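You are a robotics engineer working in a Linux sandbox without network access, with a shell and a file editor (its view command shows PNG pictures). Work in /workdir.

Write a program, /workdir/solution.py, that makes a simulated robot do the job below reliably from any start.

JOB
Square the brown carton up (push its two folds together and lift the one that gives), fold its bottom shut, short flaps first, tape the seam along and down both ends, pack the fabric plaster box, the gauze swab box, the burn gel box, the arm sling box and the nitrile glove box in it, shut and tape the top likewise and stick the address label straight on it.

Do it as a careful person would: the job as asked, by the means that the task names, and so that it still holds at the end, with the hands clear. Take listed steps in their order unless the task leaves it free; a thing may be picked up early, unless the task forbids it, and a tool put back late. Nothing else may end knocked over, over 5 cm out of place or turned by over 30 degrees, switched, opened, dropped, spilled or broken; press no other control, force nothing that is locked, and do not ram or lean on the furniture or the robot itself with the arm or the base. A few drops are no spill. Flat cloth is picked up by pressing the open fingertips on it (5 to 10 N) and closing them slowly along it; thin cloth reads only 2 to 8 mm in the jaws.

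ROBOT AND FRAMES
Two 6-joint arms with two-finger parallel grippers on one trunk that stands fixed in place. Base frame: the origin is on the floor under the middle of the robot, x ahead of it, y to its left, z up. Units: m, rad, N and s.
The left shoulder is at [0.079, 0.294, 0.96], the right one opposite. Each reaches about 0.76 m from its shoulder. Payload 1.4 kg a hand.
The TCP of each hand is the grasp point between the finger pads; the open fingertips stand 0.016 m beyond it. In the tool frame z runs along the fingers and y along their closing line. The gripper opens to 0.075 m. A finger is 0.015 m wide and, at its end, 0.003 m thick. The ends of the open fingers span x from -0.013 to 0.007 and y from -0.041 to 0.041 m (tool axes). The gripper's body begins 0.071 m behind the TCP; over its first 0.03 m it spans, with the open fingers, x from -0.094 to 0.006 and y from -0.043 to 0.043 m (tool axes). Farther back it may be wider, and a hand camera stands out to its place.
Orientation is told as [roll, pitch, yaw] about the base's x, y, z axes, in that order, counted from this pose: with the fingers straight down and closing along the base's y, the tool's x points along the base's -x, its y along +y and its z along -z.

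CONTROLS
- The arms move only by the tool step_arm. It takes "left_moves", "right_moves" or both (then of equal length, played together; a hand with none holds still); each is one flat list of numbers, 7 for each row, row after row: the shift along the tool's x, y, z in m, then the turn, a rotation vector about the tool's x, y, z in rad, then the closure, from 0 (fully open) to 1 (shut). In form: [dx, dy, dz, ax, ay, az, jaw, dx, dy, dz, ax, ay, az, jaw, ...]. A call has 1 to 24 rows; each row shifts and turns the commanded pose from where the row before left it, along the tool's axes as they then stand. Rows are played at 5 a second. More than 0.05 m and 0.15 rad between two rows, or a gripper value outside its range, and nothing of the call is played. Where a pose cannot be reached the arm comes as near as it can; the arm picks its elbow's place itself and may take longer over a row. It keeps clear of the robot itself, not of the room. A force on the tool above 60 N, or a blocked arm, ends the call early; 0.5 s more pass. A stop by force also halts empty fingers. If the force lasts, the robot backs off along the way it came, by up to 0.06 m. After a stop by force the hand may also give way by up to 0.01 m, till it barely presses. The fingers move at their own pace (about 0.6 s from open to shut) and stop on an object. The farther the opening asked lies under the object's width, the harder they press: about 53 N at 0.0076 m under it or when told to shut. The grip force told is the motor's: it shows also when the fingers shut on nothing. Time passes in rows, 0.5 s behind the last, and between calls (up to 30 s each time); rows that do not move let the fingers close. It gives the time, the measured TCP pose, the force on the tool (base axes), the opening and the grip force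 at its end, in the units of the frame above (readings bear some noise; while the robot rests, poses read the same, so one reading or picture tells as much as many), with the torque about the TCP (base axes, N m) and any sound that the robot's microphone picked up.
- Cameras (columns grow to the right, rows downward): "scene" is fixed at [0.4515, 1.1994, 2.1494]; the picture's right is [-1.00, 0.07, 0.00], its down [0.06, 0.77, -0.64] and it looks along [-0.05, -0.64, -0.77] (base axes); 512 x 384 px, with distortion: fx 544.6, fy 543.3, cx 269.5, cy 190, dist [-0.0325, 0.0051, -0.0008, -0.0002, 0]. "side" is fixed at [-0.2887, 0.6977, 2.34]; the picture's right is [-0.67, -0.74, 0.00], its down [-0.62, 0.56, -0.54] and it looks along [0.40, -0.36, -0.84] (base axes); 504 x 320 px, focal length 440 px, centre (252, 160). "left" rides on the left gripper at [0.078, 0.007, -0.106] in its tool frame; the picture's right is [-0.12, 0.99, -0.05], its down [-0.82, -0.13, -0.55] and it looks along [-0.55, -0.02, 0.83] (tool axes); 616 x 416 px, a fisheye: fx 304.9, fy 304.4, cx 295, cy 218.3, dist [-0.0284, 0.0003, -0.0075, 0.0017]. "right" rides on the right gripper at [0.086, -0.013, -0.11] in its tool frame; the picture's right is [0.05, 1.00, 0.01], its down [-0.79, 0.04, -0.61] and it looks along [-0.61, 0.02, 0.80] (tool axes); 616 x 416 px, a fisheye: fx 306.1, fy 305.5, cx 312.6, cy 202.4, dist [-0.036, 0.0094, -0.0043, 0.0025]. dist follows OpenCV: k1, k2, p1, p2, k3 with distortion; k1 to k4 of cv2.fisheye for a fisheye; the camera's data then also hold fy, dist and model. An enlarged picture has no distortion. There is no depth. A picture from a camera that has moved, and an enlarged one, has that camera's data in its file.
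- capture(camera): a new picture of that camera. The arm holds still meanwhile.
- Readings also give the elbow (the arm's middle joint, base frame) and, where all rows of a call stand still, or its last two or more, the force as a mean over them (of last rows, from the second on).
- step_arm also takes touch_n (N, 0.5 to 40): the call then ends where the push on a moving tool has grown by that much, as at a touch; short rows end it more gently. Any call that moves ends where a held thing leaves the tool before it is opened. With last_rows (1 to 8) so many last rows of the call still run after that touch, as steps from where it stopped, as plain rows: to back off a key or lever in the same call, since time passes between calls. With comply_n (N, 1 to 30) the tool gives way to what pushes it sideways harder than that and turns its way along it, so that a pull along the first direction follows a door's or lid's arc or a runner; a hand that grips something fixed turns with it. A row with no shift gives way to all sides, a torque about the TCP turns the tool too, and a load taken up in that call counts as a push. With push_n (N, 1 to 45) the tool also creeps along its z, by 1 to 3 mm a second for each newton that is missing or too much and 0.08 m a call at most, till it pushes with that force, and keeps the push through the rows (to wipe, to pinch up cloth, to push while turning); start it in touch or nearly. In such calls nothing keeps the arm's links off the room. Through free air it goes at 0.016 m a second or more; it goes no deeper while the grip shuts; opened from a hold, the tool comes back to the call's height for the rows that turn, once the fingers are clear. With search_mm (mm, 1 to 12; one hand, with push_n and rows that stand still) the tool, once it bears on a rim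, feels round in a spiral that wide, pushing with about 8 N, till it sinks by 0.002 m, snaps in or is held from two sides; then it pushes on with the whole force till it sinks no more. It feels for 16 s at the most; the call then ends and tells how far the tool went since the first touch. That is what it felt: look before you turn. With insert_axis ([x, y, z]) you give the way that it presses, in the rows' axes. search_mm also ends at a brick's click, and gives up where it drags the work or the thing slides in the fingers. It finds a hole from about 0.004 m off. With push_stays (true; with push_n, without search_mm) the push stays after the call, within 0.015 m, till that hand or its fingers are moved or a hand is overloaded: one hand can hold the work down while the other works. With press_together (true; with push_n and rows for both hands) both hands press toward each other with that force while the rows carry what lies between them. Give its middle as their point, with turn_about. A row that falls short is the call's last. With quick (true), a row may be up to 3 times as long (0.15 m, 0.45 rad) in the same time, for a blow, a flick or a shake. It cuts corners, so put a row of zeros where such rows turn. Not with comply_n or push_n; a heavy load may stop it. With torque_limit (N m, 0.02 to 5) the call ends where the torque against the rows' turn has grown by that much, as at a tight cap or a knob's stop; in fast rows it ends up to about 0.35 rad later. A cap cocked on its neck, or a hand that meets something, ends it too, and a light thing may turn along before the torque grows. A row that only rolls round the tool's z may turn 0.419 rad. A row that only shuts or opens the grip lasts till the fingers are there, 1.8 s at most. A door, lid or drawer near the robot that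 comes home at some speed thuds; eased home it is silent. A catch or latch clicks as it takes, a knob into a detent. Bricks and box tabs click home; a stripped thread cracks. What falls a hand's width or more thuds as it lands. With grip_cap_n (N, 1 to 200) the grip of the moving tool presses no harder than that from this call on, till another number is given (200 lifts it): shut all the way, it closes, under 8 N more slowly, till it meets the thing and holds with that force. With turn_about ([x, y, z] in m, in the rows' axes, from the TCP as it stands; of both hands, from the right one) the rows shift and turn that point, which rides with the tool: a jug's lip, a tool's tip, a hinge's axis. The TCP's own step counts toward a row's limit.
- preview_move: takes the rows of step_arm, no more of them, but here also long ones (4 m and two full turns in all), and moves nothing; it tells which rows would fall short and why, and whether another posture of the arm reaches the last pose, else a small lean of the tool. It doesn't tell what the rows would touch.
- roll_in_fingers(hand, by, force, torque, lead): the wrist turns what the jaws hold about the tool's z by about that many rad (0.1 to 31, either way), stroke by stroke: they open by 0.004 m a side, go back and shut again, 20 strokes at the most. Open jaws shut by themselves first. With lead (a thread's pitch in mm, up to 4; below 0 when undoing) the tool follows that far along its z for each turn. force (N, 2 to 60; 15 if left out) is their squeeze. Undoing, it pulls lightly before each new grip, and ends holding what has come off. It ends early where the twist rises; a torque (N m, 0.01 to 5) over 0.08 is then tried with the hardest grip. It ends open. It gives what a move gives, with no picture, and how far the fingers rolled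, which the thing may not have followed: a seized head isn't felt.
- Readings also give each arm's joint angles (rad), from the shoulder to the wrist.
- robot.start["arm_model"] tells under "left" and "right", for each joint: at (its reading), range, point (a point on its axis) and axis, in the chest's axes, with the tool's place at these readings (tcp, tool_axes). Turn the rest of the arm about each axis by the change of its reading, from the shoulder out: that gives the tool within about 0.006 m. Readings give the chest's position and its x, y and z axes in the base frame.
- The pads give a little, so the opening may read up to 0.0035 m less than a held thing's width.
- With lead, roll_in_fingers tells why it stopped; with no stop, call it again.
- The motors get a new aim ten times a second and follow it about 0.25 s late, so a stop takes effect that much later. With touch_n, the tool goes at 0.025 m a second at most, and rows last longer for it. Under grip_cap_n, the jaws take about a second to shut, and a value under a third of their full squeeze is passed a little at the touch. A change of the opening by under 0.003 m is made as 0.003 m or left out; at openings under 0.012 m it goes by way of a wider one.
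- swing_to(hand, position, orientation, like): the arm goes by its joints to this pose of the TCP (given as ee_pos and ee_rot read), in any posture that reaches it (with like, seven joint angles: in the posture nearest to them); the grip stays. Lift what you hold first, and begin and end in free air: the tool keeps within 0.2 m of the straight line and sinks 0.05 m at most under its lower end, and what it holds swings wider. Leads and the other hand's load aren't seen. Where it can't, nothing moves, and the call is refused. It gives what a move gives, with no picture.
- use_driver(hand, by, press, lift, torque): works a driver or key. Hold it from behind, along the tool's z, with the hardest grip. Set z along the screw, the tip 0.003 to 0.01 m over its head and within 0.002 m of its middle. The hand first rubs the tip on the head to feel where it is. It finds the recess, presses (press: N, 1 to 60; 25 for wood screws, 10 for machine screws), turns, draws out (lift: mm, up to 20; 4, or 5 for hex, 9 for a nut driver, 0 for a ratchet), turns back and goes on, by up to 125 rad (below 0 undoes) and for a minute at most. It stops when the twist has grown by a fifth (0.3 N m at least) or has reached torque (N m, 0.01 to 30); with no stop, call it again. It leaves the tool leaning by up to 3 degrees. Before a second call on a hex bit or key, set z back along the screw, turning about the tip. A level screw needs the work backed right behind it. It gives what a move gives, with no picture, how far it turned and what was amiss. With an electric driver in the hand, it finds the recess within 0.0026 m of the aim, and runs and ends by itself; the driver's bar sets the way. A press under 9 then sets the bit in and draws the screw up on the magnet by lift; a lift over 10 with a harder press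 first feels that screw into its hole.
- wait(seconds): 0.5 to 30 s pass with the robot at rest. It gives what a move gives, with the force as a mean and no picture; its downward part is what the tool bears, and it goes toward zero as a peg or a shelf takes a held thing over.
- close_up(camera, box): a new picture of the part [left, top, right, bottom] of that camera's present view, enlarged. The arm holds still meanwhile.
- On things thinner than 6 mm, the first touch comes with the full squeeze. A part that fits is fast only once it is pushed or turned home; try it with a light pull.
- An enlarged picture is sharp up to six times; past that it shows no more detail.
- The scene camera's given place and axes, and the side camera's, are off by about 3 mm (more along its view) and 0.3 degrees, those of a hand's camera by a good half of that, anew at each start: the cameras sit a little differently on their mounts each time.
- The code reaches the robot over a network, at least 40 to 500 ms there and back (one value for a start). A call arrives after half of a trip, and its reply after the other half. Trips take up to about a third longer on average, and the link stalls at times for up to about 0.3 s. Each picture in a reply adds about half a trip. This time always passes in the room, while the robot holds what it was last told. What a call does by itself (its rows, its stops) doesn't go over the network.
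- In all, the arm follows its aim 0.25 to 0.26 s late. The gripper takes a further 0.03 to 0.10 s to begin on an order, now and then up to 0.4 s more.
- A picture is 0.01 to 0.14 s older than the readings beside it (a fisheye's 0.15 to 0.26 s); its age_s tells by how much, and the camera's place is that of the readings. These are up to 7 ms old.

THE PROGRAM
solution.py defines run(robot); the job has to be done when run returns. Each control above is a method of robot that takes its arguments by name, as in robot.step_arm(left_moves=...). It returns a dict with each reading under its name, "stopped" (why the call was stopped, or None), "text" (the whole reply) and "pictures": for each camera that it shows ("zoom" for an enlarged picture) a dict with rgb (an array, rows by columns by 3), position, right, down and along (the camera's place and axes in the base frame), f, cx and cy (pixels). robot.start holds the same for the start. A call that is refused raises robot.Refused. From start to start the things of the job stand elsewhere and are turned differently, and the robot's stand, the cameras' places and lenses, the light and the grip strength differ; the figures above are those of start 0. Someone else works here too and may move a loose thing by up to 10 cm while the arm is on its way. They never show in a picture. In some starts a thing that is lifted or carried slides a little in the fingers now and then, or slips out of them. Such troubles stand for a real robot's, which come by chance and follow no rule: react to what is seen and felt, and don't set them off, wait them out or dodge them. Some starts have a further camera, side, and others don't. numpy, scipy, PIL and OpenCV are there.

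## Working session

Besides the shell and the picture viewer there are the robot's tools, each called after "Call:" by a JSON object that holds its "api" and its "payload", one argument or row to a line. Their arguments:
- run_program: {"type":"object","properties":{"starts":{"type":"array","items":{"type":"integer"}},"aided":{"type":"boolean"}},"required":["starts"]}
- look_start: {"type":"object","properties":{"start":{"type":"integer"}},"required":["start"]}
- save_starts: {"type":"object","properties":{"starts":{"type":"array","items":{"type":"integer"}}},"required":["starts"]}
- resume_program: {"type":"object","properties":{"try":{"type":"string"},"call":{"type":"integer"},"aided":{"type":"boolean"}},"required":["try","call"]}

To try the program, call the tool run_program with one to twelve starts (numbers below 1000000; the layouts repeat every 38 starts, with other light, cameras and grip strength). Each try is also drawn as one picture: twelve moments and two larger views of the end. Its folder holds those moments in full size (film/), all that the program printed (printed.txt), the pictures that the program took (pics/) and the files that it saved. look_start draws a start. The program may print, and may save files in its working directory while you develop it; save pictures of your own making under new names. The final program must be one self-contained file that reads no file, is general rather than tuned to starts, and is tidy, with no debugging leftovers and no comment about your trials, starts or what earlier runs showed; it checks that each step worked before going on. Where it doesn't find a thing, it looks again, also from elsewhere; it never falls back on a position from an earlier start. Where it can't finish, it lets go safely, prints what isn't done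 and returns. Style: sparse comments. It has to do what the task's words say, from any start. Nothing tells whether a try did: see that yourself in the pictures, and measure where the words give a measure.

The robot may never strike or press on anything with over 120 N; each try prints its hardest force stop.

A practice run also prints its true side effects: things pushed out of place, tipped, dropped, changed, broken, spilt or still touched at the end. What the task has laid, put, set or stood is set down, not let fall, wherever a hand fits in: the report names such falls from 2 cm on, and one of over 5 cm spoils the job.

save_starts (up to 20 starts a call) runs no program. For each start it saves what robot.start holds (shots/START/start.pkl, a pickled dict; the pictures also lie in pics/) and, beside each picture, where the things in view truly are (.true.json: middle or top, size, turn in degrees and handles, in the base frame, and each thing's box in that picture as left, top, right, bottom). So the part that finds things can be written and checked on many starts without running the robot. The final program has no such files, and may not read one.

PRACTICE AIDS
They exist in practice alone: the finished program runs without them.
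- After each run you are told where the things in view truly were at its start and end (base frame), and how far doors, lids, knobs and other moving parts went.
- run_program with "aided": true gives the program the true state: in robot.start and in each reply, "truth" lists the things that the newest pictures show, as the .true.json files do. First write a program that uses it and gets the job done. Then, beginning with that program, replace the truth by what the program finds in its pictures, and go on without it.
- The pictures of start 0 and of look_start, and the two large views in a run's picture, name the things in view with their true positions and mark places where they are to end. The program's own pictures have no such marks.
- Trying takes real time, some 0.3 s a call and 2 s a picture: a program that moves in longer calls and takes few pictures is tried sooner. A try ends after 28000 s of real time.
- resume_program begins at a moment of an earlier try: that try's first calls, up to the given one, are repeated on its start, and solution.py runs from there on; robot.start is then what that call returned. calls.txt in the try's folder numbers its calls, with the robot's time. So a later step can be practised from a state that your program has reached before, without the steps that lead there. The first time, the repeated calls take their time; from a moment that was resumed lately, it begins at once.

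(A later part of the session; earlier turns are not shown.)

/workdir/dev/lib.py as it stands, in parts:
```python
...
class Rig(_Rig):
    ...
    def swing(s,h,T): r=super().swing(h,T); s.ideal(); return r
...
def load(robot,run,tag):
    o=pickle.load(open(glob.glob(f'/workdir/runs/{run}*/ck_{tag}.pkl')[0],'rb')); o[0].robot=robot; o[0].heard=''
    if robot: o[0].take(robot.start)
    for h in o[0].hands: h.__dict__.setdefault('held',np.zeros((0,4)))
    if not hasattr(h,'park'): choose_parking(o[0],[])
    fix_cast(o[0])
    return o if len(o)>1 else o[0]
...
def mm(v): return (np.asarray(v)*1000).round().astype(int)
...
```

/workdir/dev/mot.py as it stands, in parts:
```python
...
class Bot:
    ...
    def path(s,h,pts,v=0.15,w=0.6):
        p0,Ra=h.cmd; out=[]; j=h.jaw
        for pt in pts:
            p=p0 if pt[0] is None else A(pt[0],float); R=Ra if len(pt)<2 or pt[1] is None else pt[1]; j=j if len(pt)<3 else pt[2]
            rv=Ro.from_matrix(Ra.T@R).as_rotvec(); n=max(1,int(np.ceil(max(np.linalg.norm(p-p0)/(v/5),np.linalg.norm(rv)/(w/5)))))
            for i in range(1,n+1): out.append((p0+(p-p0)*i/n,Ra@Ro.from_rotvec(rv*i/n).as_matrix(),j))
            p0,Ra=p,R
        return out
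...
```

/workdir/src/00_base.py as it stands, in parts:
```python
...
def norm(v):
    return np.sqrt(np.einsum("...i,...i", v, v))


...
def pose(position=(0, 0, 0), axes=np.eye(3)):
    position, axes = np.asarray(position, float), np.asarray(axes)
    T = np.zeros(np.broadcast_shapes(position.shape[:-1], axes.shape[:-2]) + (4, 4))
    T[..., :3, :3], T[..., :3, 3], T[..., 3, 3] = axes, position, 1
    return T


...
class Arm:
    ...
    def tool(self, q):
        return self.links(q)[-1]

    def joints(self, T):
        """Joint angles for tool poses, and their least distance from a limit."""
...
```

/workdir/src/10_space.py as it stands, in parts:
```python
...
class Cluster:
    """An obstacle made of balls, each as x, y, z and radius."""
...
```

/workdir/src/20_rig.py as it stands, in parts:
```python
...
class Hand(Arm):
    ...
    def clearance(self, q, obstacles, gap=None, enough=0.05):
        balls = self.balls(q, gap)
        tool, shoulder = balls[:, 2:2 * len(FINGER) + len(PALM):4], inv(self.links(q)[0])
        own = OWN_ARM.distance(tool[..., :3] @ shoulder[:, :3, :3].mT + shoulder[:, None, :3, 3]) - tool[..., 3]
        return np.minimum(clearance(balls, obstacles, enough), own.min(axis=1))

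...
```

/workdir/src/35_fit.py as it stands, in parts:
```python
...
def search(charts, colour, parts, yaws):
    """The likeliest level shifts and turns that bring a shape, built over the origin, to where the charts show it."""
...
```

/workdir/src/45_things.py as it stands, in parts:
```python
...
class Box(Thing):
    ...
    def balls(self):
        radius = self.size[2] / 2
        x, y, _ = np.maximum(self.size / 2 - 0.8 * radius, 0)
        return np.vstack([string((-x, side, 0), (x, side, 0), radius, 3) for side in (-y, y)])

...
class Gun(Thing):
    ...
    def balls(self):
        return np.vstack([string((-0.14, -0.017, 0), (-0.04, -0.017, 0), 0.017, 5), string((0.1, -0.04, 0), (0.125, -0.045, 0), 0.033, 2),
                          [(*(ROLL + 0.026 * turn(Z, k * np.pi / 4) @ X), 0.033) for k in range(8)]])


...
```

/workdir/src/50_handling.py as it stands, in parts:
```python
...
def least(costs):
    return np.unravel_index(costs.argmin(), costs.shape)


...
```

```bash
cd /workdir
cat > solution.py <<'E'
import os,sys
for k in ("OMP_NUM_THREADS","OPENBLAS_NUM_THREADS"): os.environ[k]="1"
sys.path.insert(0,"/workdir/dev")
from lib import *
def rows(P): return [float(x) for a,c in zip(P,P[1:]) for x in (*(inv(a)@c)[:3,3],*log((inv(a)@c)[:3,:3]),0)]
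def run(robot):
    b=Rig(robot); L,R=b.hands; rng=np.random.default_rng(1); out=[]
    b.swing(L,L.tool(vec(.7,.3,1.4,.8,0,0))); b.swing(R,R.tool(vec(0,.3,1.4,.8,0,0)))
    q0=[h.joints(h.order)[0] for h in b.hands]
    def rnd(h,k,n):
        while True:
            T=pose(rng.uniform((.2,-.15,.8),(.5,.2,1.08)),ANY_AXES[rng.integers(len(ANY_AXES))]); q,m=h.joints(T); Q=np.linspace(q0[k],q,n)
            if m>.05 and np.all(norm(h.joints(h.tool(Q))[0]-Q)<1e-3) and h.clearance(Q,TRUNK,.075).min()>.03: return Q
    while len(out)<900:
        QR=rnd(R,1,7); QL=rnd(L,0,60); c=clearance(L.balls(QL,.075),[Cluster(R.balls(QR[-1],.075))],.1)
        if c.min()>0 or c[0]<.08: continue
        i,j=np.argmax(c<.07),np.argmax(c<max(c.min()+1e-6,-.035)); QL=np.vstack([np.linspace(QL[0],QL[i],7)[:-1],np.linspace(QL[i],QL[j],19)]); QR=np.vstack([QR,[QR[-1]]*18])
        try: r=robot.preview_move(right_moves=rows(R.tool(QR)),left_moves=rows(L.tool(QL)))['text']
        except robot.Refused as e: r='REFUSED %s'%e
        out.append((QL,QR,r))
    pickle.dump((out,L,R),open('probe.pkl','wb'))
E
```

```text
(no output)
```

Call:
{"api": "run_program", "payload": {
  "starts": [71],
  "aided": true
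}}

```text
start 71: the program ran to its end; ended at 98 s after 902 calls; force stops 0; side effects: none; picture: runs/088_start71/film.png
truly, at the start (base frame, m): brown carton middle [0.418, -0.03, 0.749], turned -96.0 degrees; fabric plaster box middle [0.413, 0.238, 0.76], turned 52.0 degrees; brown carton inside top [0.374, -0.025, 0.826], turned -96.0 degrees; gauze swab box middle [0.488, -0.535, 0.766], turned -67.0 degrees; burn gel box middle [0.501, 0.316, 0.762], turned 159.0 degrees; arm sling box middle [0.512, 0.19, 0.762], turned -2.0 degrees; nitrile glove box middle [0.262, -0.494, 0.763], turned 91.0 degrees; address label middle [0.638, 0.149, 0.822], turned -68.0 degrees; red tape gun middle [0.407, -0.371, 0.776], turned -9.0 degrees; brown carton right bottom flap middle [0.315, -0.205, 0.752], turned to -0.0 degrees (shut 90.0, open 0.0); brown carton right wall middle [0.4, -0.214, 0.752], turned to 2.0 degrees (shut 90.0, open 0.0); brown carton back bottom flap middle [0.315, -0.17, 0.758], turned to 0.0 degrees (shut 90.0, open 0.0); brown carton back wall middle [0.403, -0.179, 0.758], turned to 178.0 degrees (shut 90.0, open 0.0); brown carton back top flap middle [0.492, -0.188, 0.758], turned to 0.0 degrees (shut 90.0, open 0.0)
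truly, at the end (base frame, m): brown carton middle [0.418, -0.03, 0.749], turned -96.0 degrees; fabric plaster box middle [0.413, 0.238, 0.76], turned 52.0 degrees; brown carton inside top [0.374, -0.025, 0.826], turned -96.0 degrees; gauze swab box middle [0.488, -0.535, 0.766], turned -67.0 degrees; burn gel box middle [0.501, 0.316, 0.762], turned 159.0 degrees; arm sling box middle [0.512, 0.19, 0.762], turned -2.0 degrees; nitrile glove box middle [0.262, -0.494, 0.763], turned 91.0 degrees; address label middle [0.638, 0.149, 0.822], turned -68.0 degrees; red tape gun middle [0.407, -0.371, 0.776], turned -9.0 degrees; brown carton right top flap middle [0.484, -0.222, 0.752], turned to -0.0 degrees (shut 90.0, open 0.0); carton leaflet middle [0.7, -0.173, 0.88], turned -105.0 degrees; brown carton back top flap middle [0.492, -0.188, 0.758], turned to 0.0 degrees (shut 90.0, open 0.0); brown carton back wall middle [0.403, -0.179, 0.758], turned to 178.0 degrees (shut 90.0, open 0.0); brown carton back bottom flap middle [0.315, -0.17, 0.758], turned to 0.0 degrees (shut 90.0, open 0.0); brown carton front top flap middle [0.507, -0.038, 0.749], turned to 0.0 degrees (shut 90.0, open 0.0); brown carton left top flap middle [0.506, -0.003, 0.756], turned to 0.0 degrees (shut 90.0, open 0.0)
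truly, parts that move: brown carton right bottom flap turns from 90 (shut) to 0 (open) degrees: -0 at the start, -0 to -0 on the way, -0 at the end; brown carton right wall turns from 90 (shut) to 0 (open) degrees: 2 at the start, 2 to 2 on the way, 2 at the end; brown carton back bottom flap turns from 90 (shut) to 0 (open) degrees: 0 at the start, 0 to 0 on the way, 0 at the end; brown carton back wall turns from 90 (shut) to 0 (open) degrees: 178 at the start, 178 to 178 on the way, 178 at the end; brown carton back top flap turns from 90 (shut) to 0 (open) degrees: 0 at the start, 0 to 0 on the way, 0 at the end; brown carton front top flap turns from 90 (shut) to 0 (open) degrees: 0 at the start, 0 to 0 on the way, 0 at the end; brown carton right top flap turns from 90 (shut) to 0 (open) degrees: -0 at the start, -0 to -0 on the way, -0 at the end; brown carton left top flap turns from 90 (shut) to 0 (open) degrees: 0 at the start, 0 to 0 on the way, 0 at the end
```

```bash
cd /workdir; cat > dev/t.py <<'E'
from lib import *
import re,collections
out,L,R=pickle.load(open('/workdir/runs/088_start71/probe.pkl','rb'))
def part(i): return 'tip' if i%36<16 and i<72 else 'fing' if i<72 else 'palm' if i<87 else 'motor' if i<90 else 'stick' if i<94 else 'cam' if i==94 else 'upper' if i<99 else 'fore' if i<104 else 'wrist'
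D=collections.defaultdict(list); none=0
for QL,QR,r in out:
    m=re.search(r'left hand[^(]*\(row (\d+): the arm would meet the other',r)
    if not m and 'every' not in r: continue
    k=int(m[1]) if m else 24; none+=not m
    if k<7: continue
    a,c=L.balls(QL[k],.075),R.balls(QR[k],.075); d=cdist(a[:,:3],c[:,:3])-a[:,3:]-c[:,3]; i,j=least(d)
    D[tuple(sorted((part(i),part(j))))].append(d.min())
print(none)
for k,v in sorted(D.items(),key=lambda x:-np.percentile(x[1],90)):
    if len(v)>5: print(*k,len(v),mm(np.percentile(v,(10,50,90,100))),end='; ')
E
W=2000 dev/py t.py
```

```text
217
fing upper 8 [-8  3 24 28]; upper wrist 10 [-9  3 18 22]; fore palm 6 [ 0  1 15 16]; fing fore 47 [-10   2   7  15]; fore tip 30 [-9 -2  6 15]; fore wrist 69 [-20  -8   1  27]; cam fore 14 [-21 -11  -3  -2]; fing wrist 79 [-13  -8  -3   4]; tip wrist 49 [-14  -7  -3   1]; cam fing 43 [-29 -18  -3   3]; fing tip 23 [-12  -7  -4  -2]; stick wrist 6 [-24 -20  -5   6]; motor tip 38 [-28 -15  -5   6]; fing fing 61 [-20 -16  -6  -1]; fing motor 79 [-37 -23  -6   6]; motor wrist 43 [-24 -14  -6   0]; palm wrist 26 [-19 -13  -7   2]; cam wrist 43 [-29 -21  -7  -3]; palm palm 7 [-24 -23  -8  -2]; palm tip 10 [-15 -11  -9  -6]; wrist wrist 30 [-24 -18 -11   6]; fing stick 10 [-19 -16 -11  -7]; fing palm 58 [-22 -18 -12  -1]; cam palm 39 [-36 -25 -12   3]; cam tip 11 [-26 -16 -12  -9]; cam motor 27 [-40 -31 -14   2]; motor palm 7 [-38 -29 -14  -6]; 
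```

```bash
cd /workdir && wc -l src/*.py && cat dev/sol dev/build.sh dev/ed.py && cat src/00_base.py src/10_space.py
```

```text
   239 src/00_base.py
   107 src/10_space.py
   275 src/20_rig.py
   133 src/30_calib.py
   123 src/35_fit.py
   178 src/40_plan.py
    55 src/42_survey.py
   179 src/45_things.py
   192 src/47_bench.py
   156 src/50_handling.py
   112 src/55_square.py
   214 src/60_carton.py
   139 src/65_flaps.py
   169 src/70_tape.py
    35 src/75_pack.py
    86 src/80_label.py
   133 src/85_layout.py
    56 src/90_run.py
  2581 total
#!/bin/sh
# usage: sol ['resume=("082",5),upto=9']
printf 'import os,sys\nfor k in ("OMP_NUM_THREADS","OPENBLAS_NUM_THREADS"): os.environ[k]="1"\nsys.path.insert(0,"/workdir/dev")\nfrom main import *\ndef run(robot): main(robot,%s)\n' "$1" > /workdir/solution.py
#!/bin/sh
cd /workdir; cat src/[0-9]*.py | grep -v 'if DEBUG' > solution.py; python3 -m py_compile solution.py; wc solution.py
def sub(f,*pairs):
    import glob
    f=f if '/' in f else glob.glob('/workdir/src/'+f+'*')[0]; s=open(f).read()
    for a,b in zip(pairs[::2],pairs[1::2]):
        if '...' in a and s.count(a)==0:
            p,q=a.split('.....'); assert s.count(p)==1,(f,p,s.count(p)); i=s.index(p); j=s.index(q,i+len(p))+len(q); s=s[:i]+b+s[j:]
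        else:
            assert s.count(a)==1,(f,a,s.count(a)); s=s.replace(a,b)
    open(f,'w').write(s)
"""Erect a carton, tape its bottom, pack five boxes, tape its top and label it."""
from dataclasses import dataclass, field, replace
from functools import cached_property
from itertools import product

import cv2
import numpy as np
from scipy import sparse
from scipy.ndimage import map_coordinates
from scipy.optimize import least_squares
from scipy.sparse.csgraph import connected_components, dijkstra
from scipy.spatial.distance import cdist
from scipy.spatial.transform import Rotation

X, Y, Z = np.eye(3)
DOWN = np.diag([-1.0, 1.0, -1.0])
rad = np.radians


class Failed(Exception):
    """A step could not be done."""


class NoRoom(Failed):
    """No plan was found."""


class Moved(Failed):
    """A thing has been moved while the hand was on its way to it."""


# ---------------------------------------------------------------- geometry

def vec(*values):
    return np.array(values, float)


def norm(v):
    return np.sqrt(np.einsum("...i,...i", v, v))


def unit(v):
    return np.asarray(v, float) / np.maximum(norm(v), 1e-12)[..., None]


def wrap(angle, period=2 * np.pi):
    return (angle + period / 2) % period - period / 2


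def skew(v):
    return np.cross(np.eye(3), np.asarray(v, float)[..., None, :])


def turn(axis, angle):
    k = skew(axis)
    angle = np.asarray(angle, float)[..., None, None]
    return np.eye(3) + np.sin(angle) * k + (1 - np.cos(angle)) * (k @ k)


def exp(rotvec):
    return Rotation.from_rotvec(rotvec).as_matrix()


def log(matrix):
    return Rotation.from_matrix(matrix).as_rotvec()


def aim(z, x):
    """Axes with the given z, and x as near the given one as can be."""
    z = unit(z)
    x = unit(x - z * np.dot(x, z))
    return np.column_stack([x, np.cross(z, x), z])


def pose(position=(0, 0, 0), axes=np.eye(3)):
    position, axes = np.asarray(position, float), np.asarray(axes)
    T = np.zeros(np.broadcast_shapes(position.shape[:-1], axes.shape[:-2]) + (4, 4))
    T[..., :3, :3], T[..., :3, 3], T[..., 3, 3] = axes, position, 1
    return T


def inv(T):
    return np.linalg.inv(T)


def at(T, points):
    return np.asarray(points, float) @ T[:3, :3].T + T[:3, 3]


def shifted(T, by):
    return pose(by) @ T


def turned(T, point, axis, angle):
    return pose(point, turn(axis, angle)) @ pose(-point) @ T


def yaw_of(v):
    return np.arctan2(v[1], v[0])


def apart(A, B):
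    return norm(B[:3, 3] - A[:3, 3]), norm(log(A[:3, :3].T @ B[:3, :3]))


def between(A, B, share):
    share = np.asarray(share, float)[..., None]
    return pose(A[:3, 3] + share * (B[:3, 3] - A[:3, 3]), A[:3, :3] @ exp(share * log(A[:3, :3].T @ B[:3, :3])))


# ---------------------------------------------------------------- cameras

class View:
    """A picture with its lens, its camera's pose and the doubt in it, its colour cast, and the arms as they then stood."""

    def __init__(self, name, data):
        self.name, self.rgb = name, np.asarray(data["rgb"], np.uint8)
        self.f = vec(data["f"], data.get("fy", data["f"]))
        self.c = vec(data["cx"], data["cy"])
        self.model, self.dist = data.get("model"), data.get("dist")
        self.size = vec(*self.rgb.shape[1::-1])
        u, _, v = np.linalg.svd(np.column_stack([data["right"], data["down"], data["along"]]))
        self.told = self.T = pose(data["position"], u @ v)
        self.cast, self.arms = np.zeros(3), []
        self.sway = 0.004 if name in ("left", "right") else 0.0004

    @cached_property
    def tones(self):
        """Brightness, red against green and blue against green, as logarithms."""
        logs = np.log(cv2.GaussianBlur(self.rgb.astype(np.float32), (0, 0), 0.7) + 10)
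        return logs @ np.float32([(1 / 3, 1, 0), (1 / 3, -1, -1), (1 / 3, 0, 1)])

    def tones_at(self, pixels):
        grid = np.float32(pixels).reshape(len(pixels), -1, 2)
        tones = cv2.remap(self.tones, grid, None, cv2.INTER_LINEAR, borderMode=cv2.BORDER_REPLICATE)
        return tones.reshape(pixels.shape[:-1] + (3,)) - np.float32(self.cast)

    def _stretch(self, angle):
        return np.polyval(np.r_[self.dist[3::-1], 1], angle * angle)

    def pixels(self, points):
        v = (np.asarray(points, float) - self.T[:3, 3]) @ self.T[:3, :3]
        if self.model == "fisheye":
            angle = np.minimum(np.arctan2(norm(v[..., :2]), v[..., 2]), 1.5)
            xy = unit(v[..., :2]) * (angle * self._stretch(angle))[..., None]
        else:
            xy = v[..., :2] / np.maximum(v[..., 2:], 1e-3)
            if self.model:
                k1, k2, p1, p2, k3 = self.dist
                r2 = np.minimum(norm(xy) ** 2, 2)[..., None]
                xy = xy * (1 + r2 * (k1 + r2 * (k2 + r2 * k3)) + 2 * xy @ vec(p2, p1)[:, None]) + r2 * vec(p2, p1)
        return xy * self.f + self.c

    def own_rays(self, pixels):
        xy = (np.asarray(pixels, float).reshape(-1, 2) - self.c) / self.f
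        if self.model == "fisheye":
            angle = norm(xy)
            for _ in range(8):
                angle = norm(xy) / self._stretch(np.minimum(angle, 1.5))
            return np.column_stack([unit(xy) * np.sin(angle)[:, None], np.cos(angle)])
        if self.model:
            xy = cv2.undistortPoints(xy[:, None], np.eye(3), np.asarray(self.dist, float))[:, 0]
        return unit(np.column_stack([xy, np.ones(len(xy))]))

    def shows(self, pixels, border=2):
        inside = np.all((pixels >= border) & (pixels <= self.size - 1 - border), axis=-1)
        if self.model == "fisheye":
            inside &= norm((pixels - self.c) / self.f) < 0.98
        return inside

    def sees(self, points, hiders=()):
        eye = self.T[:3, 3]
        seen = self.shows(self.pixels(points)) & ((points - eye) @ self.T[:3, 2] > 0.04)
        for hider in [*hiders, *self.arms]:
            seen[seen] = ~hider.hides(eye, points[seen])
        return seen


# ---------------------------------------------------------------- arm model

UPPER, FORE, FORE_BEND, WRIST = 0.264, 0.25224, 0.24017, 0.074
WRIST_TO_TCP = vec(0.044, 0, 0.1663)
LOW = vec(-2.58, -1.535, 0.035, -1.535, -1.535, -2.059)
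HIGH = vec(2.58, 2.059, 3.054, 1.535, 1.535, 2.059)
USUAL = vec(0, 0.2, 1.7, 1.24, 0, 0)
STIFFNESS = vec(80, 80, 80, 10, 10, 10)
STICTION = vec(0.005, 0.016, 0.014, 0.010, 0.0075, 0.009)
FLEX = vec(0.001, 0.001, 0.001, 0.011, 0.015, 0.015)


class Arm:
    """Kinematics of one arm; all methods take stacks of poses or joint angles."""

    def __init__(self, base):
        self.base = base

    def links(self, q):
        """Frames at shoulder, elbow, first and second wrist joint, the roll joint and the TCP."""
        q = np.moveaxis(np.asarray(q, float), -1, 0)
        shoulder = pose(self.base, turn(Z, q[0])) @ pose((0.02, 0, 0), turn(Y, q[1]))
        elbow = shoulder @ pose((0, 0, UPPER), turn(Y, q[2]))
        pitch = elbow @ pose((-0.06, 0, 0.245), turn(Y, q[3]))
        swing = pitch @ pose((0, 0, WRIST), turn(X, q[4]))
        roll = swing @ pose(axes=turn(Z, q[5]))
        return shoulder, elbow, pitch, swing, roll, roll @ pose(WRIST_TO_TCP)

    def tool(self, q):
        return self.links(q)[-1]

    def joints(self, T):
        """Joint angles for tool poses, and their least distance from a limit."""
        w = T[..., :3, 3] - T[..., :3, :3] @ WRIST_TO_TCP - self.base
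        q1 = np.arctan2(w[..., 1], w[..., 0])
        M = turn(Z, -q1) @ T[..., :3, :3]
        pitch = wrap(np.arctan2(M[..., 0, 2], M[..., 2, 2]) - 2.4) + 2.4
        x = norm(w[..., :2]) - 0.02 - WRIST * np.sin(pitch)
        z = w[..., 2] - WRIST * np.cos(pitch)
        reach = np.hypot(x, z)
        bend = np.arccos(np.clip((reach ** 2 - UPPER ** 2 - FORE ** 2) / (2 * UPPER * FORE), -1, 1))
        q2 = np.arctan2(x, z) - np.arctan2(FORE * np.sin(bend), UPPER + FORE * np.cos(bend))
        q3 = bend + FORE_BEND
        q = np.stack([q1, q2, q3, pitch - q2 - q3, np.arcsin(np.clip(-M[..., 1, 2], -1, 1)),
                      np.arctan2(M[..., 1, 0], M[..., 1, 1])], axis=-1)
        return q, np.minimum(np.minimum(q - LOW, HIGH - q).min(axis=-1), (UPPER + FORE - reach) * 10)

    def torques(self, q, point, force):
        """Joint torques of a force at a point given in tool axes."""
        *frames, tcp = self.links(q)
        axes = [Z] + [F[:3, k] for F, k in zip(frames, (1, 1, 1, 0, 2))]
        places = [self.base] + [F[:3, 3] for F in frames]
        return np.sum(np.cross(at(tcp, point) - places, force) * axes, axis=1)

    def own_weight(self, q):
        """Rough joint torques of the arm's own weight."""
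        _, elbow, pitch, _, _, tcp = self.links(q)
        masses = ((1.2, elbow[:3, 3], 2), (1.37, pitch[:3, 3], 3), (0.5, at(pitch, (-0.05, 0, 0.11)), 4),
                  (0.55, at(tcp, (-0.044, 0, -0.09)), 6))
        return sum(self.torques(q, at(inv(tcp), place), -9.81 * mass * Z) * (np.arange(6) < joints)
                   for mass, place, joints in masses)


# ---------------------------------------------------------------- clearance

@dataclass
class Block:
    """A box-shaped obstacle; a contact that is meant is allowed for by slack."""
    T: np.ndarray
    size: np.ndarray
    slack: float = 0.0

    def distance(self, points):
        d = np.abs((points - self.T[:3, 3]) @ self.T[:3, :3]) - np.asarray(self.size) / 2
        return norm(np.maximum(d, 0)) + np.minimum(d.max(axis=-1), 0) + self.slack

    @property
    def corners(self):
        return at(self.T, np.array(list(product((-0.5, 0.5), repeat=3))) * self.size)

    def edges(self):
        """Points on the edges, each with the edge's direction."""
        points = np.array(list(product(np.linspace(-0.42, 0.42, 7), (-0.5, 0.5), (-0.5, 0.5))))
        return np.vstack([np.c_[at(self.T, np.roll(points, k, axis=1) * self.size), np.tile(self.T[:3, k], (len(points), 1))]
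                          for k in range(3) if self.size[k] > 0.005])

    def hides(self, eye, points):
        half = np.maximum(np.asarray(self.size) / 2 - self.slack - 0.0004, 0)
        start, way = (eye - self.T[:3, 3]) @ self.T[:3, :3], (points - eye) @ self.T[:3, :3] + 1e-12
        middle, reach = -start / way, half / np.abs(way)
        return (middle - reach).max(axis=-1).clip(0) < (middle + reach).min(axis=-1).clip(None, 1)


class Drum(Block):
    """A cylinder about the z axis."""

    def distance(self, points):
        own = (points - self.T[:3, 3]) @ self.T[:3, :3]
        d = np.stack([norm(own[..., :2]), np.abs(own[..., 2])], axis=-1) - self.size[1:] / 2
        return norm(np.maximum(d, 0)) + np.minimum(d.max(axis=-1), 0) + self.slack

    def edges(self):
        axes = turn(Z, np.linspace(0, 2 * np.pi, int(8 + 300 * self.size[0]), endpoint=False))
        return np.vstack([np.c_[at(self.T, (axes @ X + end * Z) * self.size / 2), axes @ Y @ self.T[:3, :3].T] for end in (-1, 1)])

    def hides(self, eye, points):
        back = points[..., None, :] + np.geomspace(0.002, 0.16, 14)[:, None] * unit(eye - points)[..., None, :]
        return self.distance(back).min(axis=-1) < -0.0004


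@dataclass
class Cluster:
    """An obstacle made of balls, each as x, y, z and radius."""
    balls: np.ndarray

    def distance(self, points):
        return (cdist(points.reshape(-1, 3), self.balls[:, :3]) - self.balls[:, 3]).min(axis=1).reshape(points.shape[:-1])

    def hides(self, eye, points):
        rays, balls = points.reshape(-1, 3) - eye, self.balls[:, :3] - eye
        along = np.float32(unit(rays)) @ np.float32(balls).T
        grazing = np.sqrt(np.maximum(norm(balls) ** 2 - (self.balls[:, 3] + 0.005) ** 2, 0.03 ** 2))
        met = (along > np.float32(grazing)) & (along < np.float32(norm(rays))[:, None])
        return met.any(axis=1).reshape(points.shape[:-1])


def string(start, end, radius, count):
    return np.linspace(vec(*start, radius), vec(*end, radius), count)


def placed(T, balls):
    centres = balls[:, :3] @ T[..., :3, :3].mT + T[..., None, :3, 3]
    return np.concatenate([centres, np.broadcast_to(balls[:, 3:], centres.shape[:-1] + (1,))], axis=-1)


# z, thickness and the x of the back edge
SECTIONS = ((0.0145, 0.003, -0.008), (0.009, 0.004, -0.014), (0.003, 0.005, -0.019), (-0.004, 0.007, -0.025),
            (-0.012, 0.011, -0.032), (-0.022, 0.015, -0.039), (-0.033, 0.019, -0.05), (-0.046, 0.023, -0.072),
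            (-0.06, 0.026, -0.098))
FINGER = np.vstack([string((back + t / 2, t / 2, z), (0.007 - t / 2, t / 2, z), t / 2, 4) for z, t, back in SECTIONS])
PALM = np.vstack([string((-0.088, y, -0.083), (-0.005, y, -0.083), 0.015, 5) for y in (-0.033, 0, 0.033)]
                 + [string((-0.044, 0, -0.11), (-0.044, 0, -0.18), 0.036, 3),
                    string((0.005, 0, -0.128), (0.065, 0, -0.122), 0.012, 4), [(0.087, 0, -0.118, 0.026)]])
LIMBS = (string((0, 0, 0.09), (0, 0, UPPER), 0.048, 4), string((-0.055, 0, 0.05), (-0.06, 0, 0.245), 0.042, 5),
         np.vstack([string((-0.04, 0, WRIST), (-0.075, 0, WRIST), 0.036, 2), [(-0.055, 0, 0.03, 0.036)]]))
OWN_ARM = Cluster(string((0, 0, 0), (0, 0, UPPER), 0.05, 7))


def tool_balls(gap):
    finger = FINGER + (0, gap / 2, 0, 0)
    return np.vstack([finger, finger * (1, -1, 1, 1), PALM])


def clearance(balls, obstacles, enough=0.05):
    """Least distance between each set of balls and the obstacles."""
    least = np.full(len(balls), enough)
    leaders = np.arange(balls.shape[1]) // 6 * 6
    reach = np.maximum.reduceat(norm(balls[..., :3] - balls[:, leaders, :3]) + balls[..., 3], leaders[::6], axis=1)
    for obstacle in obstacles:
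        near = obstacle.distance(balls[:, ::6, :3]) - reach < least[:, None]
        if near.any():
            sets, which = np.nonzero(near[:, leaders // 6])
            np.minimum.at(least, sets, obstacle.distance(balls[sets, which, :3]) - balls[sets, which, 3])
    return least


def eased(blocks, slack):
    return [replace(block, slack=slack) for block in blocks]
```

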